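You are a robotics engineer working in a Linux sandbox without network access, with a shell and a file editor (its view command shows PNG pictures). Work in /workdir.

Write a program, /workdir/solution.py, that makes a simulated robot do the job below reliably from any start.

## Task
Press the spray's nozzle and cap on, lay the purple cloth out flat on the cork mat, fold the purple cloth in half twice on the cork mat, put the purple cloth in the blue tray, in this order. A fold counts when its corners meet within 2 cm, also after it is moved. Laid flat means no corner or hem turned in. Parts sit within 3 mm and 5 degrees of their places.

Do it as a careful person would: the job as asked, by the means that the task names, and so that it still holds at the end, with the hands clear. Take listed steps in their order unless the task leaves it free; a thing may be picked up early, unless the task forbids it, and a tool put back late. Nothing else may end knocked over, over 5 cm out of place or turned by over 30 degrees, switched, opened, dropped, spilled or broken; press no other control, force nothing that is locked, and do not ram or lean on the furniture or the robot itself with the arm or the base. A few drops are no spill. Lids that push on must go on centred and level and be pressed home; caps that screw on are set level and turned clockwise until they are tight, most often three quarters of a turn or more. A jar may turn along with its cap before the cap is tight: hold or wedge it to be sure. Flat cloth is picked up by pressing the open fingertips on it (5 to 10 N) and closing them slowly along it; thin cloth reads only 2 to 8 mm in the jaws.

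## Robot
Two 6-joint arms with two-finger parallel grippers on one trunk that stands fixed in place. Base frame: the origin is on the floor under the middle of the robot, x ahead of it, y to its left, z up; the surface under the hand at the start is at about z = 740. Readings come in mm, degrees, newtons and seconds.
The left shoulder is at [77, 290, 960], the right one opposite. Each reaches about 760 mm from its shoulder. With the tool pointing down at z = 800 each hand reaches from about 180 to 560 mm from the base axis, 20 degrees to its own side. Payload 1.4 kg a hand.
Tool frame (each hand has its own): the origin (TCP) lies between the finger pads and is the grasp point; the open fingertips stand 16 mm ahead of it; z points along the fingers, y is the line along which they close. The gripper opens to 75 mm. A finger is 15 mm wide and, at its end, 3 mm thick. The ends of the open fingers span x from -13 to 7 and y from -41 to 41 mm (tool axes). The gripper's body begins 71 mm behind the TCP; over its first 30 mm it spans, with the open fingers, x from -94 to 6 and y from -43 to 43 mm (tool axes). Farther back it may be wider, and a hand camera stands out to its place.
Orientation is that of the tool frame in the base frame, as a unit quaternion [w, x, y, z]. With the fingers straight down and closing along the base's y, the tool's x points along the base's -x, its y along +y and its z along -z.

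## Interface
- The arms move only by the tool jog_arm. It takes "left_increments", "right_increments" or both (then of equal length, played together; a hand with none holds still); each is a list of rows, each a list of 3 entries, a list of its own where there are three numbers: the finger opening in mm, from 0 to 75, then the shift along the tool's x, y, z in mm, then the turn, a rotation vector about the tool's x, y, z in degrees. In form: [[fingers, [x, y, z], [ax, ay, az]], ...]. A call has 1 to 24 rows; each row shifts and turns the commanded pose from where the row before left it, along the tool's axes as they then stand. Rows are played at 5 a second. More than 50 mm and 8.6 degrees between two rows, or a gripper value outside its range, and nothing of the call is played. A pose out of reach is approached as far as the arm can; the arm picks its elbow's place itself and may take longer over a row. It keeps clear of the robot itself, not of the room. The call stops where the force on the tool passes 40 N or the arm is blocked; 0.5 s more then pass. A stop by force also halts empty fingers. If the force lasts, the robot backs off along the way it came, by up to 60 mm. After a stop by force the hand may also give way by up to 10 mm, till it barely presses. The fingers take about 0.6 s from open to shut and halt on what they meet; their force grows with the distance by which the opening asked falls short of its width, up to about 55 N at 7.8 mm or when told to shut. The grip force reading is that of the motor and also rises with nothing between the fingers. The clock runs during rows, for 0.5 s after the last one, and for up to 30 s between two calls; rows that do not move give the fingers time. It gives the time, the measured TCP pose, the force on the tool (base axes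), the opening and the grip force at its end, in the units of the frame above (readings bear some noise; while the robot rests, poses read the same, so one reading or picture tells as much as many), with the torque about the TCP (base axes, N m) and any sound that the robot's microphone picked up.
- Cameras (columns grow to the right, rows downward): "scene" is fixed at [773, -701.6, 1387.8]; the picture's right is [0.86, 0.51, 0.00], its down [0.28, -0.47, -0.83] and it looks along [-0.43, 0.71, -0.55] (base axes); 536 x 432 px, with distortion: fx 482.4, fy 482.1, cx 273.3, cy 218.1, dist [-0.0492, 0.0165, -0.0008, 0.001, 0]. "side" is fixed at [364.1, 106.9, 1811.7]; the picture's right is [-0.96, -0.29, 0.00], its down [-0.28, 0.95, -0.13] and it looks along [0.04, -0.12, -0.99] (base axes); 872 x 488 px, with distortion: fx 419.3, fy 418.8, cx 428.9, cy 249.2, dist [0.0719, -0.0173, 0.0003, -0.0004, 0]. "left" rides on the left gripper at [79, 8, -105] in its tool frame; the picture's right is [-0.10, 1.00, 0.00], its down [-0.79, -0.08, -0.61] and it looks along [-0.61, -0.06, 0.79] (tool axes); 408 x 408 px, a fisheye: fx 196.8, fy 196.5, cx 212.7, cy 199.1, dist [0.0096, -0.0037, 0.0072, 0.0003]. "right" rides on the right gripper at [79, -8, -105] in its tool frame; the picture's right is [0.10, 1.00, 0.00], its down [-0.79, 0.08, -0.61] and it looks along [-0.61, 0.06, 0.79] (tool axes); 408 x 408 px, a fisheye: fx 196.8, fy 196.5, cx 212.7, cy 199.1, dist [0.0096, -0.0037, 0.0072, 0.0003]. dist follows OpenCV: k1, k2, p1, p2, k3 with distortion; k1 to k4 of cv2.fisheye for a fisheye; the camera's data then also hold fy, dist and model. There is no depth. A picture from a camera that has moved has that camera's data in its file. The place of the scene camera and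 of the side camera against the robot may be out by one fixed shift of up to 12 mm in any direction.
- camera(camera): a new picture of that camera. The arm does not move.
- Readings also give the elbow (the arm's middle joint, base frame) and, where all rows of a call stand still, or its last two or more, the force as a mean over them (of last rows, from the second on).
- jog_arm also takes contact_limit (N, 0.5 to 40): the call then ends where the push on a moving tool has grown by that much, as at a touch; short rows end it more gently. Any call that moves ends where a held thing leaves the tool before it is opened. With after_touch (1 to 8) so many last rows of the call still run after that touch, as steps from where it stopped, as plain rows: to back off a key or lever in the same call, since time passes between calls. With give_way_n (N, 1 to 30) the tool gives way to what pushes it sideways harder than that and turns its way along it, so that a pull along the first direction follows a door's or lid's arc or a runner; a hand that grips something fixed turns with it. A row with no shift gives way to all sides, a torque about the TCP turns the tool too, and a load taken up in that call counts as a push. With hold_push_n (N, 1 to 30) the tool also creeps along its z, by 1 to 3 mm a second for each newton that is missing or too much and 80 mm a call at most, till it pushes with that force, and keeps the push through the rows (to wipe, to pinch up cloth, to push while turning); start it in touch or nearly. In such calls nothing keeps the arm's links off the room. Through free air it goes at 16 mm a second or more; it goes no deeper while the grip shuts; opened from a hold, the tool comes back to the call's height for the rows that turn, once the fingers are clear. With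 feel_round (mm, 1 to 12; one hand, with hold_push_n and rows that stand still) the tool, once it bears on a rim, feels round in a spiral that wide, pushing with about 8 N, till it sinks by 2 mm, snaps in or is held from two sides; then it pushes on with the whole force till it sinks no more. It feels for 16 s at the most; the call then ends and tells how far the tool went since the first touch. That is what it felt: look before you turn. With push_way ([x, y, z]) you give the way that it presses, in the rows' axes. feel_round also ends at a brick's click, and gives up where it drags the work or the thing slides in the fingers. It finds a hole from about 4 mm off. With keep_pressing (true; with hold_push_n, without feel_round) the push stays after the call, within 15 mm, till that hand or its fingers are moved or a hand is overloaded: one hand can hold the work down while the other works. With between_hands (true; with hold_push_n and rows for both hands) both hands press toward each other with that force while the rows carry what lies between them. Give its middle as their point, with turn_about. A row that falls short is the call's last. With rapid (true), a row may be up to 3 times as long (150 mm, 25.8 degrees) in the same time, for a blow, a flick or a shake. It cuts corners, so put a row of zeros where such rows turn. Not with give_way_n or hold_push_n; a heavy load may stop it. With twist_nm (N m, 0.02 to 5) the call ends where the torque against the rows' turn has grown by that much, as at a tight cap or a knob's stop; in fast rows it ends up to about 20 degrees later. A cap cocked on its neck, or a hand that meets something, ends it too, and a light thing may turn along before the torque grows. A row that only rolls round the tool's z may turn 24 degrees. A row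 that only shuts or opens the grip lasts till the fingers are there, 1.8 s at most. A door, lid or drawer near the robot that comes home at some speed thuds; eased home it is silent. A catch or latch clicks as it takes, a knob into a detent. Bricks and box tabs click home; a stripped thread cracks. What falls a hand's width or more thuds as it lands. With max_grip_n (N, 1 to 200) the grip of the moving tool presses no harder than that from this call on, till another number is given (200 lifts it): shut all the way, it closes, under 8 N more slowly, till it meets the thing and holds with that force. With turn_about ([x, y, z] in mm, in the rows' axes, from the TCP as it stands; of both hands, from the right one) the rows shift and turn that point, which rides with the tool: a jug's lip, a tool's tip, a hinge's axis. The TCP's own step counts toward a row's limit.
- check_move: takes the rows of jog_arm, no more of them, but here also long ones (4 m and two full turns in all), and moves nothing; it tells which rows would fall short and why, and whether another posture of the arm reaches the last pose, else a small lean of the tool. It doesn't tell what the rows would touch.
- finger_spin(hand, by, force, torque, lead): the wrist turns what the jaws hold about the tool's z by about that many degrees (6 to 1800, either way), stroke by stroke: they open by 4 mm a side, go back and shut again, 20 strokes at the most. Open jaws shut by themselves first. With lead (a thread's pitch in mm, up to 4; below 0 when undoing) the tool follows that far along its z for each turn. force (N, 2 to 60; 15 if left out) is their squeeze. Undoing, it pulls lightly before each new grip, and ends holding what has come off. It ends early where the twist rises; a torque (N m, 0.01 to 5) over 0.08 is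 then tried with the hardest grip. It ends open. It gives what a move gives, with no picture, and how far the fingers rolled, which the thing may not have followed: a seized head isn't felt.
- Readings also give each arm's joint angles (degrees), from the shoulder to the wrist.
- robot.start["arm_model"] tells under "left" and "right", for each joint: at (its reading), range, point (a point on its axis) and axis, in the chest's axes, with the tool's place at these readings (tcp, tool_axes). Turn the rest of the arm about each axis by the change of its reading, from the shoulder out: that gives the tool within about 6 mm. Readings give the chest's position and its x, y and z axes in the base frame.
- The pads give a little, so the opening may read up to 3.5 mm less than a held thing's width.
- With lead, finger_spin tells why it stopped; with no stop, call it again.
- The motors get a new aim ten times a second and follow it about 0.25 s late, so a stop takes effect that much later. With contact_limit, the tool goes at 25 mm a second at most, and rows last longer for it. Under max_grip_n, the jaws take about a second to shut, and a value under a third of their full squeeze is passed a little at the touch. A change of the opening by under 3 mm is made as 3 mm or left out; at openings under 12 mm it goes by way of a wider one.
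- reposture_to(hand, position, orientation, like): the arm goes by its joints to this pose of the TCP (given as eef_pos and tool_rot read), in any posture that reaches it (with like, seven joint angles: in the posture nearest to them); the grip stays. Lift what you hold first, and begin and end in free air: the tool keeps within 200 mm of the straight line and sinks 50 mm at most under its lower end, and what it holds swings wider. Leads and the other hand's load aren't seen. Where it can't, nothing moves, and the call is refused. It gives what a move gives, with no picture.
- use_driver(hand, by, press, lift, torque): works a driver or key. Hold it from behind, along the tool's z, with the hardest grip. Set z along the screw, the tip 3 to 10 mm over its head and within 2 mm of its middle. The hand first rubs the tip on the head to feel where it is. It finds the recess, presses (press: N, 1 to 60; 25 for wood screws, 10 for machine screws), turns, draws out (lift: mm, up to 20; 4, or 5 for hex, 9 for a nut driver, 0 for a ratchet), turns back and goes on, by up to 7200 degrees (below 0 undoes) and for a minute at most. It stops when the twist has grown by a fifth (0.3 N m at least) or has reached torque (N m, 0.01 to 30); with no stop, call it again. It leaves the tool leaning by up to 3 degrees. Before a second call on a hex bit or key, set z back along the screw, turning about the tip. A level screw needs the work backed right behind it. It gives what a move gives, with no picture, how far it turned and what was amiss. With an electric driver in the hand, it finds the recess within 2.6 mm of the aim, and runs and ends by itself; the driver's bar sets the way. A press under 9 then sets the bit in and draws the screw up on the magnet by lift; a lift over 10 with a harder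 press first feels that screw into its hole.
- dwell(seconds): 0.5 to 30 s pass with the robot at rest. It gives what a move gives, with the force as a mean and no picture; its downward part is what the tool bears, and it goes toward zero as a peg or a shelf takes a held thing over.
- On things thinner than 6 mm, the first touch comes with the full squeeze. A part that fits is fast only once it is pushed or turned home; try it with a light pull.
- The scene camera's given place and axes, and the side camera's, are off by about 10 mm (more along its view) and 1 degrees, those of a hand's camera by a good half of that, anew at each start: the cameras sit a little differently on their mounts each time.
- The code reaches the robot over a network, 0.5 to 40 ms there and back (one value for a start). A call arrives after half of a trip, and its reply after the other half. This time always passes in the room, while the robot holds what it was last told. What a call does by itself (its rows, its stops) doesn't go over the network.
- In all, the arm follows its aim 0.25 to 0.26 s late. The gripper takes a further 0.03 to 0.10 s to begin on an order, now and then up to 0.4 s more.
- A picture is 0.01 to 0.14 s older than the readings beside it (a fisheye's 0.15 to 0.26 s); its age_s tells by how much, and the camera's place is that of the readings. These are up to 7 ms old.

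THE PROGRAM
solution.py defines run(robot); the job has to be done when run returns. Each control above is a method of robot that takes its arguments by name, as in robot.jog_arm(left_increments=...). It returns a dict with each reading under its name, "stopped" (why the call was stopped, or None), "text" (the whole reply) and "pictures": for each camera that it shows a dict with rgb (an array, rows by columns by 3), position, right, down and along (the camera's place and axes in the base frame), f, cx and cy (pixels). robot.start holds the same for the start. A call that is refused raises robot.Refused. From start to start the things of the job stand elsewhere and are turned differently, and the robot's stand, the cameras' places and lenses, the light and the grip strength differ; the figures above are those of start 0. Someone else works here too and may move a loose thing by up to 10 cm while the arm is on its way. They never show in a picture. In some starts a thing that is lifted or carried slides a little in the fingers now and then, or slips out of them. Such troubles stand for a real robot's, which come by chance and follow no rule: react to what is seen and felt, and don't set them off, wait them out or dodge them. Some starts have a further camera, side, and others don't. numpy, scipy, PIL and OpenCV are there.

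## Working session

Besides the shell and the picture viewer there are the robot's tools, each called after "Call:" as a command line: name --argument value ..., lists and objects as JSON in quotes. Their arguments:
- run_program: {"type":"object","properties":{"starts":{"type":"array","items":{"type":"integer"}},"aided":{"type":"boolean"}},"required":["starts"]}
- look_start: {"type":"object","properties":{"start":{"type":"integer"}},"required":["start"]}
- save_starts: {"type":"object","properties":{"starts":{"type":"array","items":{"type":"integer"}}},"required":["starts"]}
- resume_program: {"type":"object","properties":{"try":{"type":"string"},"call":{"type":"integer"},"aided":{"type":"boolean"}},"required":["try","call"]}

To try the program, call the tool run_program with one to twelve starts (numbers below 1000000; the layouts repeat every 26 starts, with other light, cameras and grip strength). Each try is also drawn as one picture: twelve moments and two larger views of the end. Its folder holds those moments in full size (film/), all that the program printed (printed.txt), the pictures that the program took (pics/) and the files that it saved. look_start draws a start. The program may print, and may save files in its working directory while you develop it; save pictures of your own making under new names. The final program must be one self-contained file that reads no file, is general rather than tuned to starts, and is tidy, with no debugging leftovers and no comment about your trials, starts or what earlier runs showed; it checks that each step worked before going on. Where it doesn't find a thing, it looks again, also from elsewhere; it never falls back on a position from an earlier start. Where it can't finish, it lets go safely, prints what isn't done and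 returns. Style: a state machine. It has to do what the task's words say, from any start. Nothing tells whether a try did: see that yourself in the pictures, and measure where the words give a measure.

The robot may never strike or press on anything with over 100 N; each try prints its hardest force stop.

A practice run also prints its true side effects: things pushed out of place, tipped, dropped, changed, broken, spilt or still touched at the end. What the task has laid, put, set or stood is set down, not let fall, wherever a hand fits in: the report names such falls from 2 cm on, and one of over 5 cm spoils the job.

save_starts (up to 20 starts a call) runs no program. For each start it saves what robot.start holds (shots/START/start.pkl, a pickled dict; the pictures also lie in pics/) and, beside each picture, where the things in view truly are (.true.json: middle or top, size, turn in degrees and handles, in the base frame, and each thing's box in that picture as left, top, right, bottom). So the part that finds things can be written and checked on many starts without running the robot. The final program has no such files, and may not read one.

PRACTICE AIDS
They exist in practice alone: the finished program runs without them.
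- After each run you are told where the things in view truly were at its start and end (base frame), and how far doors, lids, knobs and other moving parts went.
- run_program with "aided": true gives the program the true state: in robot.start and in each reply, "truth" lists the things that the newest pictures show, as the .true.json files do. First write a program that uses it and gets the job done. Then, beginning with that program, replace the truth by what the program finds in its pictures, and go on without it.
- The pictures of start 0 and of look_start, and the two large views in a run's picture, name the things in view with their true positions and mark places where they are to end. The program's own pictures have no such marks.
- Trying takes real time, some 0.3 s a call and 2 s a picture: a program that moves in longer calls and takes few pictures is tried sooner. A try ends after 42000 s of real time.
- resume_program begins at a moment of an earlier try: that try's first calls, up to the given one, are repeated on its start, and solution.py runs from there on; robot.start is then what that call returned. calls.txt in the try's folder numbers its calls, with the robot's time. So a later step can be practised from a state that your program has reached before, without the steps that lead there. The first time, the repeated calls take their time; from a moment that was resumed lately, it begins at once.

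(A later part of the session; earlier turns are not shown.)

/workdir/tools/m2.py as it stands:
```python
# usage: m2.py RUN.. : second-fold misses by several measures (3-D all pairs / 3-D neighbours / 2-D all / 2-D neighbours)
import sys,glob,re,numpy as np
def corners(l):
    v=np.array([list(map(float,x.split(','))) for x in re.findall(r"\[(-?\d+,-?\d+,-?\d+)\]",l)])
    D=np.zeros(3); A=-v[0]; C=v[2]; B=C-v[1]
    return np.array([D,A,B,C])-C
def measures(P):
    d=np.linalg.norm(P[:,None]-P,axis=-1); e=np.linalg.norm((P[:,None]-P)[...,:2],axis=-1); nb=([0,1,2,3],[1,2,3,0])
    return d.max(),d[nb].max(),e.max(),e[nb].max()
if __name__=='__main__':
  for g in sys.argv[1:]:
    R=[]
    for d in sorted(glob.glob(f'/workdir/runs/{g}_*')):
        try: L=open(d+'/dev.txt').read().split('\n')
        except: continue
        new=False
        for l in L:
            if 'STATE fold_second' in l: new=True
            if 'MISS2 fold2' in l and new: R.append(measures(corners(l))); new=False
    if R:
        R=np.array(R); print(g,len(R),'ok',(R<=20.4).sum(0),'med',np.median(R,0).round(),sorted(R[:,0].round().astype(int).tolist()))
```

Call:
run_program --starts '[80,82,85,86,87,89,90,92,96,98,100,103]' --aided true

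```text
start 80: the program ran to its end; ended at 1525 s after 1024 calls; force stops 0; side effects: none; picture: runs/143_start80/film.png
truly, at the start (base frame, mm): screen spray bottle middle [296.0, -282.0, 797.0], turned -51.0 degrees; black spray nozzle middle [410.0, -270.0, 748.0], turned 41.0 degrees; teal spray cap middle [606.0, -227.0, 753.0], turned -101.0 degrees; purple cloth middle [356.0, 263.0, 757.0], its own corners [[438.0, 274.0, 742.0], [401.0, 203.0, 741.0], [280.0, 263.0, 741.0], [301.0, 387.0, 741.0]], 32% lying open; cork mat top [388.0, -20.0, 743.0], turned -90.0 degrees; blue tray top [583.0, 310.0, 744.0], turned -90.0 degrees; new display middle [341.0, -406.0, 755.0], turned -90.0 degrees; cracked display middle [408.0, -557.0, 775.0], turned -90.0 degrees; small parts board middle [413.0, -406.0, 746.0], turned -90.0 degrees; blue keypad cover middle [408.0, -583.0, 777.0], turned -90.0 degrees; blue tray middle [583.0, 310.0, 755.0], turned -90.0 degrees; red scrap tray middle [413.0, -751.0, 752.0], turned -90.0 degrees; keypad cellphone leaflet middle [647.0, -583.0, 873.0], turned -90.0 degrees
truly, at the end (base frame, mm): screen spray bottle middle [296.0, -281.0, 797.0], turned -51.0 degrees; teal spray cap middle [296.0, -281.0, 850.0], turned 31.0 degrees; purple cloth middle [424.0, -2.0, 745.0], its own corners [[281.0, -147.0, 750.0], [284.0, 134.0, 744.0], [569.0, 135.0, 754.0], [567.0, -143.0, 744.0]], 97% lying open; cork mat top [388.0, -20.0, 743.0], turned -90.0 degrees; blue tray top [583.0, 310.0, 744.0], turned -90.0 degrees; new display middle [341.0, -406.0, 755.0], turned -90.0 degrees; small parts board middle [413.0, -406.0, 746.0], turned -90.0 degrees; blue tray middle [583.0, 310.0,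 755.0], turned -90.0 degrees; cracked display middle [408.0, -557.0, 775.0], turned -90.0 degrees

start 82: the program ran to its end; ended at 1528 s after 1009 calls; force stops 0; side effects: none; picture: runs/143_start82/film.png
truly, at the start (base frame, mm): screen spray bottle middle [514.0, -283.0, 797.0], turned 98.0 degrees; black spray nozzle middle [438.0, -335.0, 748.0], turned 107.0 degrees; teal spray cap middle [590.0, -305.0, 753.0], turned -175.0 degrees; purple cloth middle [493.0, 298.0, 759.0], its own corners [[563.0, 332.0, 746.0], [539.0, 253.0, 741.0], [437.0, 276.0, 741.0], [420.0, 394.0, 741.0]], 26% lying open; cork mat top [538.0, -70.0, 743.0], turned -90.0 degrees; blue tray top [733.0, 260.0, 744.0], turned -90.0 degrees; new display middle [491.0, -456.0, 755.0], turned -90.0 degrees; steel display retainer middle [558.0, -607.0, 775.0], turned -90.0 degrees; cracked display middle [558.0, -607.0, 775.0], turned -90.0 degrees; blue keypad cover middle [558.0, -633.0, 777.0], turned -90.0 degrees; small parts board middle [563.0, -456.0, 746.0], turned -90.0 degrees
truly, at the end (base frame, mm): screen spray bottle middle [514.0, -283.0, 797.0], turned 98.0 degrees; teal spray cap middle [514.0, -283.0, 850.0], turned -83.0 degrees; purple cloth middle [521.0, -53.0, 746.0], its own corners [[383.0, -201.0, 744.0], [390.0, 71.0, 744.0], [659.0, 100.0, 750.0], [663.0, -179.0, 759.0]], 92% lying open; cork mat top [538.0, -70.0, 743.0], turned -90.0 degrees; blue tray top [735.0, 270.0, 744.0], turned -93.0 degrees; new display middle [491.0, -456.0, 755.0], turned -90.0 degrees; small parts board middle [563.0, -456.0, 746.0], turned -90.0 degrees; blue tray middle [735.0, 270.0, 755.0], turned -93.0 degrees

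start 85: the program ran to its end; ended at 1504 s after 989 calls; force stops 0; side effects: none; picture: runs/143_start85/film.png
truly, at the start (base frame, mm): screen spray bottle middle [505.0, -296.0, 797.0], turned -22.0 degrees; black spray nozzle middle [681.0, -186.0, 748.0], turned -71.0 degrees; teal spray cap middle [388.0, -263.0, 753.0], turned 121.0 degrees; purple cloth middle [397.0, 373.0, 760.0], its own corners [[476.0, 394.0, 754.0], [451.0, 316.0, 742.0], [315.0, 346.0, 741.0], [345.0, 479.0, 743.0]], 28% lying open; cork mat top [438.0, -20.0, 743.0], turned -90.0 degrees; blue tray top [633.0, 310.0, 744.0], turned -90.0 degrees; new display middle [391.0, -406.0, 755.0], turned -90.0 degrees; cracked display middle [458.0, -557.0, 775.0], turned -90.0 degrees; blue keypad cover middle [458.0, -583.0, 777.0], turned -90.0 degrees; small parts board middle [463.0, -406.0, 746.0], turned -90.0 degrees; blue tray middle [633.0, 310.0, 755.0], turned -90.0 degrees
truly, at the end (base frame, mm): screen spray bottle middle [504.0, -294.0, 797.0], turned -22.0 degrees; teal spray cap middle [504.0, -294.0, 850.0], turned -64.0 degrees; purple cloth middle [460.0, -25.0, 746.0], its own corners [[622.0, 107.0, 746.0], [587.0, -183.0, 744.0], [330.0, -152.0, 762.0], [334.0, 113.0, 744.0]], 93% lying open; cork mat top [438.0, -20.0, 743.0], turned -90.0 degrees; blue tray top [633.0, 310.0, 744.0], turned -90.0 degrees; new display middle [391.0, -406.0, 755.0], turned -90.0 degrees; small parts board middle [463.0, -406.0, 746.0], turned -90.0 degrees; blue tray middle [633.0, 310.0, 755.0], turned -90.0 degrees; cracked display middle [458.0, -557.0, 775.0], turned -90.0 degrees

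start 86: the program ran to its end; ended at 1500 s after 1048 calls; force stops 0; side effects: none; picture: runs/143_start86/film.png
truly, at the start (base frame, mm): screen spray bottle middle [421.0, -311.0, 797.0], turned 146.0 degrees; black spray nozzle middle [319.0, -321.0, 748.0], turned -52.0 degrees; teal spray cap middle [642.0, -341.0, 753.0], turned -154.0 degrees; purple cloth middle [400.0, 219.0, 758.0], its own corners [[483.0, 238.0, 741.0], [443.0, 160.0, 741.0], [324.0, 205.0, 741.0], [348.0, 337.0, 741.0]], 30% lying open; cork mat top [438.0, -70.0, 743.0], turned -90.0 degrees; blue tray top [633.0, 260.0, 744.0], turned -90.0 degrees; new display middle [391.0, -456.0, 755.0], turned -90.0 degrees; cracked display middle [458.0, -607.0, 775.0], turned -90.0 degrees; small parts board middle [463.0, -456.0, 746.0], turned -90.0 degrees; blue keypad cover middle [458.0, -633.0, 777.0], turned -90.0 degrees; blue tray middle [633.0, 260.0, 755.0], turned -90.0 degrees
truly, at the end (base frame, mm): screen spray bottle middle [422.0, -312.0, 797.0], turned 146.0 degrees; teal spray cap middle [422.0, -312.0, 850.0], turned 66.0 degrees; purple cloth middle [361.0, -60.0, 746.0], its own corners [[425.0, 84.0, 751.0], [434.0, -191.0, 751.0], [444.0, -195.0, 746.0], [423.0, 90.0, 744.0]], 50% lying open; cork mat top [438.0, -70.0, 743.0], turned -90.0 degrees; blue tray top [633.0, 264.0, 744.0], turned -91.0 degrees; new display middle [391.0, -456.0, 755.0], turned -90.0 degrees; small parts board middle [463.0, -456.0, 746.0], turned -90.0 degrees

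start 87: the program ran to its end; ended at 1527 s after 1006 calls; force stops 0; side effects: none; picture: runs/143_start87/film.png
truly, at the start (base frame, mm): screen spray bottle middle [411.0, -402.0, 797.0], turned 3.0 degrees; black spray nozzle middle [370.0, -285.0, 748.0], turned 41.0 degrees; teal spray cap middle [592.0, -337.0, 753.0], turned -72.0 degrees; purple cloth middle [469.0, 280.0, 760.0], its own corners [[550.0, 273.0, 742.0], [493.0, 208.0, 741.0], [391.0, 303.0, 741.0], [492.0, 371.0, 741.0]], 26% lying open; cork mat top [538.0, -70.0, 743.0], turned -90.0 degrees; blue tray top [733.0, 260.0, 744.0], turned -90.0 degrees; new display middle [491.0, -456.0, 755.0], turned -90.0 degrees; steel display retainer middle [558.0, -607.0, 775.0], turned -90.0 degrees; cracked display middle [558.0, -607.0, 775.0], turned -90.0 degrees; blue keypad cover middle [558.0, -633.0, 777.0], turned -90.0 degrees; small parts board middle [563.0, -456.0, 746.0], turned -90.0 degrees
truly, at the end (base frame, mm): screen spray bottle middle [410.0, -401.0, 797.0], turned 3.0 degrees; teal spray cap middle [410.0, -401.0, 850.0], turned -83.0 degrees; purple cloth middle [436.0, -51.0, 747.0], its own corners [[492.0, -205.0, 756.0], [495.0, -195.0, 754.0], [511.0, 96.0, 746.0], [513.0, 78.0, 750.0]], 49% lying open; cork mat top [538.0, -70.0, 743.0], turned -90.0 degrees; blue tray top [733.0, 260.0, 744.0], turned -90.0 degrees; new display middle [491.0, -456.0, 755.0], turned -90.0 degrees; blue tray middle [733.0, 260.0, 755.0], turned -90.0 degrees; small parts board middle [563.0, -456.0, 746.0], turned -90.0 degrees; steel display retainer middle [558.0, -607.0, 775.0], turned -90.0 degrees; cracked display middle [558.0, -607.0,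 775.0], turned -90.0 degrees

start 89: the program ran to its end; ended at 1516 s after 885 calls; force stops 0; side effects: none; picture: runs/143_start89/film.png
truly, at the start (base frame, mm): screen spray bottle middle [593.0, -276.0, 797.0], turned 165.0 degrees; black spray nozzle middle [410.0, -289.0, 748.0], turned -45.0 degrees; teal spray cap middle [365.0, -291.0, 753.0], turned 80.0 degrees; purple cloth middle [426.0, 292.0, 759.0], its own corners [[509.0, 292.0, 741.0], [466.0, 216.0, 741.0], [358.0, 305.0, 741.0], [449.0, 390.0, 741.0]], 27% lying open; cork mat top [488.0, -20.0, 743.0], turned -90.0 degrees; blue tray top [683.0, 310.0, 744.0], turned -90.0 degrees; new display middle [441.0, -406.0, 755.0], turned -90.0 degrees; cracked display middle [508.0, -557.0, 775.0], turned -90.0 degrees; blue keypad cover middle [508.0, -583.0, 777.0], turned -90.0 degrees; small parts board middle [513.0, -406.0, 746.0], turned -90.0 degrees
truly, at the end (base frame, mm): screen spray bottle middle [592.0, -277.0, 797.0], turned 164.0 degrees; teal spray cap middle [592.0, -277.0, 850.0], turned -163.0 degrees; purple cloth middle [496.0, -125.0, 758.0], its own corners [[458.0, -122.0, 758.0], [438.0, -89.0, 747.0], [438.0, -81.0, 761.0], [437.0, -78.0, 764.0]], 17% lying open; cork mat top [488.0, -20.0, 743.0], turned -90.0 degrees; blue tray top [683.0, 310.0, 744.0], turned -90.0 degrees; new display middle [441.0, -406.0, 755.0], turned -90.0 degrees; small parts board middle [513.0, -406.0, 746.0], turned -90.0 degrees; cracked display middle [508.0, -557.0, 775.0], turned -90.0 degrees; blue keypad cover middle [508.0, -583.0, 777.0], turned -90.0 degrees

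start 90: the program ran to its end; ended at 1516 s after 1011 calls; force stops 0; side effects: none; picture: runs/143_start90/film.png
truly, at the start (base frame, mm): screen spray bottle middle [421.0, -286.0, 797.0], turned 59.0 degrees; black spray nozzle middle [697.0, -268.0, 748.0], turned -175.0 degrees; teal spray cap middle [570.0, -238.0, 753.0], turned 137.0 degrees; purple cloth middle [417.0, 320.0, 758.0], its own corners [[500.0, 334.0, 741.0], [463.0, 258.0, 742.0], [325.0, 313.0, 741.0], [362.0, 434.0, 741.0]], 30% lying open; cork mat top [488.0, -20.0, 743.0], turned -90.0 degrees; blue tray top [683.0, 310.0, 744.0], turned -90.0 degrees; new display middle [441.0, -406.0, 755.0], turned -90.0 degrees; cracked display middle [508.0, -557.0, 775.0], turned -90.0 degrees; blue keypad cover middle [508.0, -583.0, 777.0], turned -90.0 degrees; small parts board middle [513.0, -406.0, 746.0], turned -90.0 degrees
truly, at the end (base frame, mm): screen spray bottle middle [421.0, -289.0, 797.0], turned 59.0 degrees; teal spray cap middle [421.0, -289.0, 850.0], turned 146.0 degrees; purple cloth middle [547.0, -24.0, 751.0], its own corners [[649.0, -125.0, 747.0], [416.0, 1.0, 760.0], [626.0, 140.0, 752.0], [639.0, -139.0, 766.0]], 53% lying open; cork mat top [488.0, -20.0, 743.0], turned -90.0 degrees; blue tray top [691.0, 324.0, 744.0], turned -93.0 degrees; blue tray middle [691.0, 324.0, 755.0], turned -93.0 degrees; small parts board middle [513.0, -406.0, 746.0], turned -90.0 degrees; new display middle [441.0, -406.0, 755.0], turned -90.0 degrees; cracked display middle [508.0, -557.0, 775.0], turned -90.0 degrees

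start 92: the program ran to its end; ended at 1517 s after 977 calls; force stops 0; side effects: none; picture: runs/143_start92/film.png
truly, at the start (base frame, mm): screen spray bottle middle [409.0, -350.0, 797.0], turned 107.0 degrees; black spray nozzle middle [627.0, -317.0, 748.0], turned -90.0 degrees; teal spray cap middle [512.0, -310.0, 753.0], turned -104.0 degrees; purple cloth middle [468.0, 234.0, 758.0], its own corners [[550.0, 239.0, 741.0], [497.0, 161.0, 742.0], [394.0, 242.0, 741.0], [462.0, 338.0, 741.0]], 26% lying open; cork mat top [538.0, -70.0, 743.0], turned -90.0 degrees; blue tray top [733.0, 260.0, 744.0], turned -90.0 degrees; new display middle [491.0, -456.0, 755.0], turned -90.0 degrees; cracked display middle [558.0, -607.0, 775.0], turned -90.0 degrees; small parts board middle [563.0, -456.0, 746.0], turned -90.0 degrees; blue keypad cover middle [558.0, -633.0, 777.0], turned -90.0 degrees
truly, at the end (base frame, mm): screen spray bottle middle [407.0, -351.0, 797.0], turned 106.0 degrees; teal spray cap middle [407.0, -351.0, 850.0], turned 17.0 degrees; purple cloth middle [524.0, -38.0, 745.0], its own corners [[392.0, -188.0, 755.0], [380.0, 98.0, 744.0], [653.0, 115.0, 749.0], [684.0, -173.0, 744.0]], 95% lying open; cork mat top [538.0, -70.0, 743.0], turned -90.0 degrees; blue tray top [746.0, 281.0, 744.0], turned -92.0 degrees; new display middle [491.0, -456.0, 755.0], turned -90.0 degrees; small parts board middle [563.0, -456.0, 746.0], turned -90.0 degrees; blue tray middle [746.0, 281.0, 755.0], turned -92.0 degrees

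start 96: the program ran to its end; ended at 1514 s after 969 calls; force stops 0; side effects: none; picture: runs/143_start96/film.png
truly, at the start (base frame, mm): screen spray bottle middle [549.0, -191.0, 797.0], turned 0.0 degrees; black spray nozzle middle [313.0, -230.0, 748.0], turned 25.0 degrees; teal spray cap middle [471.0, -261.0, 753.0], turned 61.0 degrees; purple cloth middle [378.0, 318.0, 758.0], its own corners [[451.0, 364.0, 742.0], [455.0, 282.0, 743.0], [314.0, 261.0, 741.0], [305.0, 397.0, 741.0]], 29% lying open; cork mat top [438.0, 30.0, 743.0], turned -90.0 degrees; blue tray top [633.0, 360.0, 744.0], turned -90.0 degrees; new display middle [391.0, -356.0, 755.0], turned -90.0 degrees; cracked display middle [458.0, -507.0, 775.0], turned -90.0 degrees; blue keypad cover middle [458.0, -533.0, 777.0], turned -90.0 degrees; small parts board middle [463.0, -356.0, 746.0], turned -90.0 degrees; red scrap tray middle [463.0, -701.0, 752.0], turned -90.0 degrees
truly, at the end (base frame, mm): screen spray bottle middle [550.0, -190.0, 797.0], turned 3.0 degrees; teal spray cap middle [550.0, -190.0, 850.0], turned -149.0 degrees; purple cloth middle [351.0, 14.0, 754.0], its own corners [[304.0, -105.0, 748.0], [317.0, -136.0, 753.0], [515.0, 49.0, 744.0], [295.0, 161.0, 748.0]], 52% lying open; cork mat top [438.0, 30.0, 743.0], turned -90.0 degrees; blue tray top [633.0, 360.0, 744.0], turned -90.0 degrees; new display middle [391.0, -356.0, 755.0], turned -90.0 degrees; small parts board middle [463.0, -356.0, 746.0], turned -90.0 degrees; blue tray middle [633.0, 360.0, 755.0], turned -90.0 degrees

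start 98: the program ran to its end; ended at 1536 s after 1006 calls; force stops 0; side effects: none; picture: runs/143_start98/film.png
truly, at the start (base frame, mm): screen spray bottle middle [487.0, -238.0, 797.0], turned 52.0 degrees; black spray nozzle middle [279.0, -306.0, 748.0], turned 18.0 degrees; teal spray cap middle [318.0, -258.0, 753.0], turned 170.0 degrees; purple cloth middle [396.0, 328.0, 759.0], its own corners [[471.0, 355.0, 751.0], [472.0, 278.0, 745.0], [331.0, 305.0, 741.0], [322.0, 425.0, 741.0]], 29% lying open; cork mat top [438.0, 30.0, 743.0], turned -90.0 degrees; blue tray top [633.0, 360.0, 744.0], turned -90.0 degrees; new display middle [391.0, -356.0, 755.0], turned -90.0 degrees; cracked display middle [458.0, -507.0, 775.0], turned -90.0 degrees; blue keypad cover middle [458.0, -533.0, 777.0], turned -90.0 degrees; small parts board middle [463.0, -356.0, 746.0], turned -90.0 degrees; blue tray middle [633.0, 360.0, 755.0], turned -90.0 degrees; red scrap tray middle [463.0, -701.0, 752.0], turned -90.0 degrees
truly, at the end (base frame, mm): screen spray bottle middle [486.0, -238.0, 797.0], turned 52.0 degrees; teal spray cap middle [486.0, -238.0, 850.0], turned 129.0 degrees; purple cloth middle [468.0, 36.0, 745.0], its own corners [[332.0, -121.0, 750.0], [594.0, -77.0, 755.0], [595.0, 188.0, 749.0], [324.0, 174.0, 745.0]], 96% lying open; cork mat top [438.0, 30.0, 743.0], turned -90.0 degrees; blue tray top [633.0, 360.0, 744.0], turned -90.0 degrees; blue tray middle [633.0, 360.0, 755.0], turned -90.0 degrees; small parts board middle [463.0, -356.0, 746.0], turned -90.0 degrees; new display middle [391.0, -356.0, 755.0], turned -90.0 degrees; cracked display middle [458.0, -507.0, 775.0], turned -90.0 degrees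; keypad cellphone leaflet middle [697.0, -533.0, 873.0], turned -90.0 degrees; blue keypad cover middle [458.0, -533.0, 777.0], turned -90.0 degrees

start 100: the program ran to its end; ended at 1515 s after 1070 calls; force stops 0; side effects: none; picture: runs/143_start100/film.png
truly, at the start (base frame, mm): screen spray bottle middle [430.0, -356.0, 797.0], turned 12.0 degrees; black spray nozzle middle [617.0, -338.0, 748.0], turned -179.0 degrees; teal spray cap middle [500.0, -283.0, 753.0], turned -92.0 degrees; purple cloth middle [455.0, 290.0, 759.0], its own corners [[534.0, 314.0, 741.0], [505.0, 236.0, 741.0], [391.0, 260.0, 742.0], [380.0, 394.0, 741.0]], 28% lying open; cork mat top [538.0, -70.0, 743.0], turned -90.0 degrees; blue tray top [733.0, 260.0, 744.0], turned -90.0 degrees; new display middle [491.0, -456.0, 755.0], turned -90.0 degrees; cracked display middle [558.0, -607.0, 775.0], turned -90.0 degrees; blue keypad cover middle [558.0, -633.0, 777.0], turned -90.0 degrees; small parts board middle [563.0, -456.0, 746.0], turned -90.0 degrees
truly, at the end (base frame, mm): screen spray bottle middle [429.0, -355.0, 797.0], turned 12.0 degrees; teal spray cap middle [429.0, -355.0, 850.0], turned 73.0 degrees; purple cloth middle [479.0, 130.0, 756.0], its own corners [[479.0, 133.0, 744.0], [450.0, 105.0, 777.0], [421.0, 143.0, 786.0], [430.0, 61.0, 744.0]], 22% lying open; cork mat top [538.0, -70.0, 743.0], turned -90.0 degrees; blue tray top [733.0, 260.0, 744.0], turned -90.0 degrees; new display middle [491.0, -456.0, 755.0], turned -90.0 degrees; blue tray middle [733.0, 260.0, 755.0], turned -90.0 degrees; small parts board middle [563.0, -456.0, 746.0], turned -90.0 degrees

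start 103: the program ran to its end; ended at 1504 s after 1052 calls; force stops 0; side effects: none; picture: runs/143_start103/film.png
truly, at the start (base frame, mm): screen spray bottle middle [569.0, -259.0, 797.0], turned -57.0 degrees; black spray nozzle middle [456.0, -266.0, 748.0], turned 65.0 degrees; teal spray cap middle [391.0, -280.0, 753.0], turned 72.0 degrees; purple cloth middle [419.0, 310.0, 760.0], its own corners [[486.0, 359.0, 741.0], [466.0, 270.0, 741.0], [346.0, 292.0, 741.0], [361.0, 406.0, 742.0]], 25% lying open; cork mat top [488.0, -20.0, 743.0], turned -90.0 degrees; blue tray top [683.0, 310.0, 744.0], turned -90.0 degrees; new display middle [441.0, -406.0, 755.0], turned -90.0 degrees; cracked display middle [508.0, -557.0, 775.0], turned -90.0 degrees; blue keypad cover middle [508.0, -583.0, 777.0], turned -90.0 degrees; small parts board middle [513.0, -406.0, 746.0], turned -90.0 degrees
truly, at the end (base frame, mm): screen spray bottle middle [570.0, -258.0, 797.0], turned -57.0 degrees; teal spray cap middle [570.0, -258.0, 850.0], turned -111.0 degrees; purple cloth middle [400.0, 6.0, 746.0], its own corners [[466.0, 152.0, 753.0], [469.0, -137.0, 748.0], [467.0, -132.0, 764.0], [467.0, 146.0, 751.0]], 50% lying open; cork mat top [488.0, -20.0, 743.0], turned -90.0 degrees; blue tray top [683.0, 310.0, 744.0], turned -90.0 degrees; new display middle [441.0, -406.0, 755.0], turned -90.0 degrees; blue tray middle [683.0, 310.0, 755.0], turned -90.0 degrees; small parts board middle [513.0, -406.0, 746.0], turned -90.0 degrees; cracked display middle [508.0, -557.0, 775.0], turned -90.0 degrees; blue keypad cover middle [508.0, -583.0, 777.0], turned -90.0 degrees
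```

```bash
cd /workdir; grep -c "Traceback" runs/143_start*/dev.txt runs/143_start*/printed.txt | grep -v ":0"; python3 tools/h2.py 143 | cut -c1-400
```

```text
100: !the_nozzle_slipped_out_of_the_fing
     6sp [535]    712s S147,148,296,299 [-4,6,0],[7,1,-11] r10 l7 ^35 [-54,23,8][-56,12,7][-7,1,12] 59>[12,14,24]
     3sp [684]    944s S146,149,292,299 [8,0,-1],[13,0,-7] r16 l11 ^35 [-54,15,22][-68,12,18][-13,-1,7] 71>[17,18,19] P [-55,16,22][-68,13,18][-14,0,5] 71>[15,16,19] TOW [-13,63,12][-17,72,17][-9,11,8] 75>[18,19,19]
     5sp [939]   1332s S144,148,295,298 [-2,6,2],[8,-1,-19] r16 l13 ^35 [-58,23,3][-72,7,9][-7,3,18] 72>[17,24,24] P [-58,23,3][-72,7,9][-4,0,15] 72>[16,20,20] TOW [-3,63,3][-13,71,8][0,4,14] 72>[2,8,27] |1sp
103:
     3sp [367]    461s S120,144,284,300 [-27,8,-2],[20,-6,-18]
     2sp [460]    609s S146,147,294,299 [-1,5,-6],[2,6,-1] r17 l6 ^35 [-50,18,11][-66,-2,1][-2,-4,1] 66>[15,16,19]
     5sp [658]    922s S139,150,295,295 [6,9,-1],[7,5,-2] r11 l7 !the_fingers_did_not_get_both_layer S145,148,282,300 [4,-7,0],[-14,-13,-5] r21
     3sp [861]   1215s S146,147,295,300 [-7,8,-9],[9,0,-9] r17 l25 ^35 [-72,6,10][-71,-6,-1][-10,0,9] 72>[17,26,35] P [-72,7,11][-71,-5,0][-4,1,6] 73>[5,9,37]
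     3sp [1018]  1456s S146,148,289,299 [-1,6,2],[2,-5,-16] r14 l11 |0sp
80: !the_nozzle_is_not_where_it_was_see !the_cap_slipped_out_of_the_fingers
     4sp [470]    605s S147,147,298,299 [-19,22,-3],[17,6,-6] r29
     4sp [631]    866s S146,150,294,295 [2,13,-13],[-12,-4,-7] r7 l8 ^35 [-54,12,12][-45,9,6][12,5,9] 66>[15,16,28] !the_fingers_did_not_get_the_cloth
     6sp [844]   1226s S148,150,294,296 [-9,1,1],[-2,-5,-4] r7 l22 ^35 [-70,7,10][-61,9,12][1,7,4] 71>[6,27,29] P [-70,7,11][-61,9,13][1,6,3] 71>[7,11,28] |4sp
82: !the_cap_is_not_where_it_was_seen !the_cloth_was_not_carried_all_the_
     5sp [493]    646s S139,156,294,299 [-27,0,-9],[-8,-4,-12] r12 l38
     6sp [693]   1009s S145,150,295,300 [12,16,-5],[9,3,4] r20
     3sp [818]   1215s S146,146,292,299 [15,9,-10],[3,-2,-2] r10 l20 ^15 [-67,-5,0][-83,-14,-11][4,6,-1] 90>None |5sp
85:
     3sp [376]    465s S141,149,298,299 [-5,10,-8],[16,-5,-12] r19 !the_fingers_did_not_get_the_cloth
     7sp [601]    868s S132,159,289,300 [15,1,5],[-22,-16,-5] r9 l11 ^30 [-21,19,5][-38,-2,8][20,15,5] 60>[45,46,46]
     4sp [761]   1126s S145,150,291,300 [15,16,-10],[1,5,-7] r4 l21 ^35 [-54,11,10][-68,18,3][-1,-5,8] 71>[55,56,56]
     4sp [912]   1374s S146,147,294,296 [2,13,-2],[-1,13,6] r26 |2sp
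86: !the_cap_slipped_out_of_the_fingers
     5sp [481]    633s S144,146,288,290 [-5,14,-6],[-7,0,-15] r8 l12 ^15 [-53,27,16][-65,16,17][9,0,14] 75>[9,30,30] P [-53,27,16][-65,16,17][12,-1,12] 78>[11,25,25]
     3sp [646]    886s S146,150,299,300 [-8,18,-19],[10,11,-8] r16 l20 ^10 [-56,26,13][-44,24,9][-6,-3,10] 62>[7,13,17] !the_left_hand_did_not_get_over_the
     6sp [896]   1271s S143,151,292,304 [-27,25,-5],[0,8,0] r2 l38
     2sp [1017]  1459s S144,150,291,299 [-2,6,-7],[10,-4,-5] r21 |0sp
87: !the_nozzle_is_not_where_it_was_see
     4sp [408]    533s S145,146,296,300 [-6,10,-3],[5,6,1] r11 l12 ^35 [-54,13,7][-62,12,8][2,2,1] 65>[6,22,22] P [-54,13,7][-62,12,8][3,2,1] 66>[6,10,20]
     3sp [568]    784s S144,145,290,300 [-2,8,-13],[-12,-14,-23] r19
     3sp [687]    983s S144,152,293,299 [0,11,-1],[14,2,-4] r16 l12 ^35 [-45,12,13][-67,-5,10][-15,-3,1] 67>[36,36,36]
     6sp [903]   1360s S131,133,291,299 [-12,27,-26],[36,-2,-5]
     2sp [982]   1493s |0sp
89: !the_right_hand's_camera_does_not_s !the_nozzle_is_not_where_it_was_see |29sp
90: !the_nozzle_is_not_where_it_was_see !the_fingers_did_not_come_down_roun !the_nozzle_slipped_out_of_the_fing
     4sp [580]    763s S141,149,299,302 [-9,19,-16],[2,9,-2] r5 l19 ^15 [-68,-13,12][-62,-15,10][2,0,1] 72>[13,34,39] P [-68,-13,13][-62,-15,11][3,0,2] 73>[10,15,39] !the_fingers_did_not_get_the_cloth
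    10sp [953]   1414s S148,149,293,299 [-4,4,-8],[15,-8,-14] r21 |1sp
92:
     4sp [400]    512s S144,149,293,299 [2,3,-2],[8,2,0] r11 l1 ^35 [-79,5,10][-92,-1,7][-4,1,1] 92>[4,8,20] TOW [-50,66,-11][-69,73,-8][-7,0,1] 100>[16,22,22] !the_cloth_was_not_carried_all_the_ !the_fingers_did_not_get_the_cloth
    14sp [846]   1308s S141,147,296,297 [-16,17,6],[1,-1,-2] r11 l29 ^35 [-73,4,8][-53,4,9][-1,2,3] 73>[3,8,23] |3sp
96: !the_cap_is_not_where_it_was_seen
     3sp [363]    448s S147,148,292,300 [10,12,-12],[-3,-4,-12] r18
     1sp [419]    539s S145,150,299,301 [-24,8,5],[5,6,0] r15 l36 !the_cloth_was_not_carried_all_the_ !the_cloth_was_not_carried_all_the_ !the_fingers_did_not_get_the_cloth
    12sp [791]   1211s S147,149,292,295 [-12,1,-11],[9,-6,-11] r13 l6 ^35 [-86,13,20][-82,-9,15][-7,9,11] 89>[13,21,21] P [-86,13,20][-82,-9,15][-6,9,11] 89>[21,23,23] |4sp
98:
     7sp [437]    605s S139,150,296,300 [10,10,3],[0,1,-2] r6 l22 ^25 [-59,23,1][-93,113,5][1,1,1] 146>[3,8,28]
     3sp [583]    831s S148,149,294,298 [-9,11,0],[3,4,-6] r6 l13 ^35 [-63,6,22][-57,0,15][-2,-1,7] 67>[48,49,49]
     8sp [872]   1307s S146,149,297,300 [-25,12,-2],[27,-24,-6] r31 |4sp
 37 median [-4.  9. -3.  5.  0. -6.] mad [8.9 5.9 7.4 7.4 7.4 5.9] sd [11.9  7.1  6.9 11.1  7.6  6.4] both<=13 0.32
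```

```bash
cd /workdir; python3 tools/sp.py 143 | cut -c1-260; python3 tools/f5.py 143 | cut -c1-260 | tail -50
```

```text
100: F:40 E<332:41 P>205:70 E<293:93 E>268:94 E<266:99 | Q:37 E<327:46 E>277:96 | Q:17 F:39 E>264:82 E<230:89 E>286:98 | 
103: F:35 E<273:68 E>262:98 | SP>229:93 E<279:100 | Q:23 E>243:34 E<238:44 E<330:63 E>268:96 | SP>222:51 E<304:56 E>266:98 | Q:59 E<328:70 E>261:98 | 
80: F:25 E<236:33 E>230:90 E<274:97 | SP>220:43 E<275:50 E>273:56 E<269:96 | Q:40 E>261:84 E<269:100 E>281:99 P!:92 E<260:97 | Q:39 E>261:40 P>232:84 
82: F:31 P>246:49 P!:47 P<201:90 E<285:96 | SP>228:51 E>325:81 P<268:89 E>269:96 P<246:95 E>282:98 | SP>235:50 E<249:85 E>285:98 | Q:24 E>294:32 P<337:42 E>246:78 
85: F:31 E<320:55 E>266:98 | SP>236:54 E>268:57 P<213:90 E>280:93 E<269:92 P!:91 E>267:98 | Q:20 F:24 E>183:81 E<272:98 | Q:22 F:38 E>278:70 E<270:96 | SP>241:55 
86: F:33 E<332:28 P>207:47 E>288:62 E<268:95 | Q:31 E>245:79 E<270:98 | Q!:28 E<155:35 E>332:56 E<272:96 E>268:94 E<281:98 | SP>229:51 E<262:96 | 
87: F:25 E<335:51 E>251:87 E<289:98 | Q:48 E<322:73 E>280:97 | SP>221:49 E>303:80 E<265:98 | Q:24 E>204:32 P<280:45 E>228:70 P<244:92 E>273:94 | SP>230:81 E<273:95 | 
89: F:8 F:6 F:8 F:27 E<188:15 F:21 F:19 F:21 F:9 F:12 F:18 F:19 F:17 F:27 E<232:10 F:14 F:9 F:15 F:24 E<256:26 P>215:5 F:18 F:6 F:10 F:13 F:11 F:14 F:18 
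90: F:25 E<265:37 E>243:91 E<264:97 | Q!:28 P>278:32 P<242:31 P>202:26 P<215:23 P>189:28 F:23 E<321:62 E>252:95 E<262:97 | 
92: F:27 E<337:40 E>259:67 E<263:97 | Q:36 E>286:40 P<210:47 P>239:86 E<280:96 E>254:96 P!:27 P>254:36 P!:35 P>259:40 F:26 E<260:72 E>250:98 E<304:98 | Q:38 E>247:91 
96: F:31 E<342:40 E>276:96 | SP>233:98 | SP>234:95 E278!:49 P>227:71 P>258:84 E<221:85 F:47 E<314:64 E!:43 P<171:89 E>209:92 E<273:95 P!:94 | Q:28 E>260:54 P>242:55 
98: F:41 E>252:48 E<228:84 E>233:83 E<222:82 E>270:84 E<278:99 | Q:36 E>260:93 E<277:98 | Q:27 E>229:35 E<300:60 E>267:99 E<288:98 E>280:99 P>272:97 E<279:98 | SP>232:53 E>306:90 E<266:98 
run lean max midx midy DAx DAy Bx By Dz Az m1L m1R layout
 143   10   62  -47   26  -12    2   -6   -3   13    9   -8   18   10   11    8
 143   15   72  -66  -14   -6    2    2    0   12   10   -9   19    2    9   12
 143   15   75  -63   21   12   11    9    0   16   17   -5   14   -7    0    8
 143   15   90  -77  -12   16    9    4    6    0  -11   15    9    3   -2    4
 143   26   72  -61   13   14   16   -7    3    3    9   -2    6    8   -1   22
 143   26  146  -76   67   34  -90    1    1    1    5   10   10    0    1   20
 143   30   60  -39    1   17   21   20   15    5    8   15    1  -22  -16    7
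 143   35   59  -51   17    2   11   -7    1    8    7   -4    6    7    1   22
 143   35   65  -59   11    8    1    2    2    7    8   -6   10    5    6    9
 143   35   66  -57   10   16   20   -2   -4   11    1   -1    5    2    6   25
 143   35   66  -55    8   -9    3   12    5   12    6    2   13  -12   -4    2
 143   35   67  -59    3   -6    6   -2   -1   22   15   -9   11    3    4   20
 143   35   67  -48    5   22   17  -15   -3   13   10    0   11   14    2    9
 143   35   71  -66    4   -9   -2    1    7   10   12   -9    1   -2   -5    2
 143   35   71  -60   17   14   -7   -1   -5   10    3   15   16    1    5    7
 143   35   71  -54   14   14    3  -13   -1   22   18    8    0   13    0   22
 143   35   72  -66    0   -1   12  -10    0   10   -1   -7    8    9    0   25
 143   35   73  -62    2  -20    1   -1    2    8    9  -16   17    1   -1   14
 143   35   92  -83    1   13    6   -4    1   10    7    2    3    8    2   14
 143   36   89  -80   -2   -4   22   -7    9   20   15  -12    1    9   -6   18
```

```bash
cd /workdir; grep -n "" runs/143_start89/dev.txt | sed -n '1,400p' | cut -c1-230 | grep -n -i "state\|fetch\|FAILED\|open" | head -90
```

```text
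1:1:[0] STATE calibrate 0
2:2:[47] FAILED the right hand's camera does not show the mat 
3:3:[47] STATE recover 58.4
4:4:[47] STATE find_parts 58.4
9:9:[57] STATE inspect_part 67.9
12:12:[63] STATE take_part 78.5
17:17:[72] FAILED the nozzle is not where it was seen 
18:18:[72] STATE recover 86.3
19:19:[73] STATE find_parts 88.3
24:24:[83] STATE inspect_part 98.0
29:29:[89] STATE take_part 108.6
45:45:[112] STATE push_part 131.5
92:92:[162] STATE check_part 183.9
95:95:[168] STATE find_parts 192.7
99:99:[178] STATE inspect_part 202.9
103:103:[184] STATE turn_part 211.6
125:125:[219] STATE inspect_part 250.2
130:130:[225] STATE take_part 258.7
149:149:[251] STATE push_part 283.7
260:260:[369] STATE check_part 408.3
263:263:[375] STATE locate_tray 417.4
265:265:[380] STATE look_at_cloth 420.9
268:268:[388] STATE fetch_cloth 426.7
271:271:[399] STATE look_at_cloth 459.5
274:274:[403] STATE fetch_cloth 463.0
277:277:[414] STATE look_at_cloth 489.6
280:280:[418] STATE fetch_cloth 493.3
283:283:[430] STATE look_at_cloth 529.8
286:286:[434] STATE fetch_cloth 533.3
289:289:[446] STATE look_at_cloth 571.8
292:292:[450] STATE spread_cloth 575.3
302:302:[474] STATE look_at_cloth 621.5
305:305:[478] STATE fetch_cloth 625.3
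308:308:[489] STATE look_at_cloth 652.6
311:311:[493] STATE fetch_cloth 656.2
314:314:[504] STATE look_at_cloth 682.2
317:317:[508] STATE fetch_cloth 685.7
320:320:[519] STATE look_at_cloth 716.8
323:323:[523] STATE fetch_cloth 720.4
326:326:[534] STATE look_at_cloth 747.0
329:329:[538] STATE fetch_cloth 750.5
332:332:[549] STATE look_at_cloth 777.9
335:335:[553] STATE fetch_cloth 781.4
338:338:[564] STATE look_at_cloth 817.0
341:341:[568] STATE fetch_cloth 820.5
344:344:[579] STATE look_at_cloth 845.6
347:347:[583] STATE fetch_cloth 849.4
350:350:[594] STATE look_at_cloth 880.5
353:353:[598] STATE fetch_cloth 884.5
356:356:[609] STATE look_at_cloth 925.5
359:359:[613] STATE spread_cloth 929.0
369:369:[640] STATE look_at_cloth 976.7
372:372:[644] STATE fetch_cloth 980.8
375:375:[655] STATE look_at_cloth 1011.6
378:378:[659] STATE fetch_cloth 1015.4
381:381:[670] STATE look_at_cloth 1047.0
384:384:[674] STATE fetch_cloth 1050.7
387:387:[685] STATE look_at_cloth 1081.8
390:390:[689] STATE fetch_cloth 1085.5
393:393:[700] STATE look_at_cloth 1112.0
396:396:[704] STATE spread_cloth 1115.9
```

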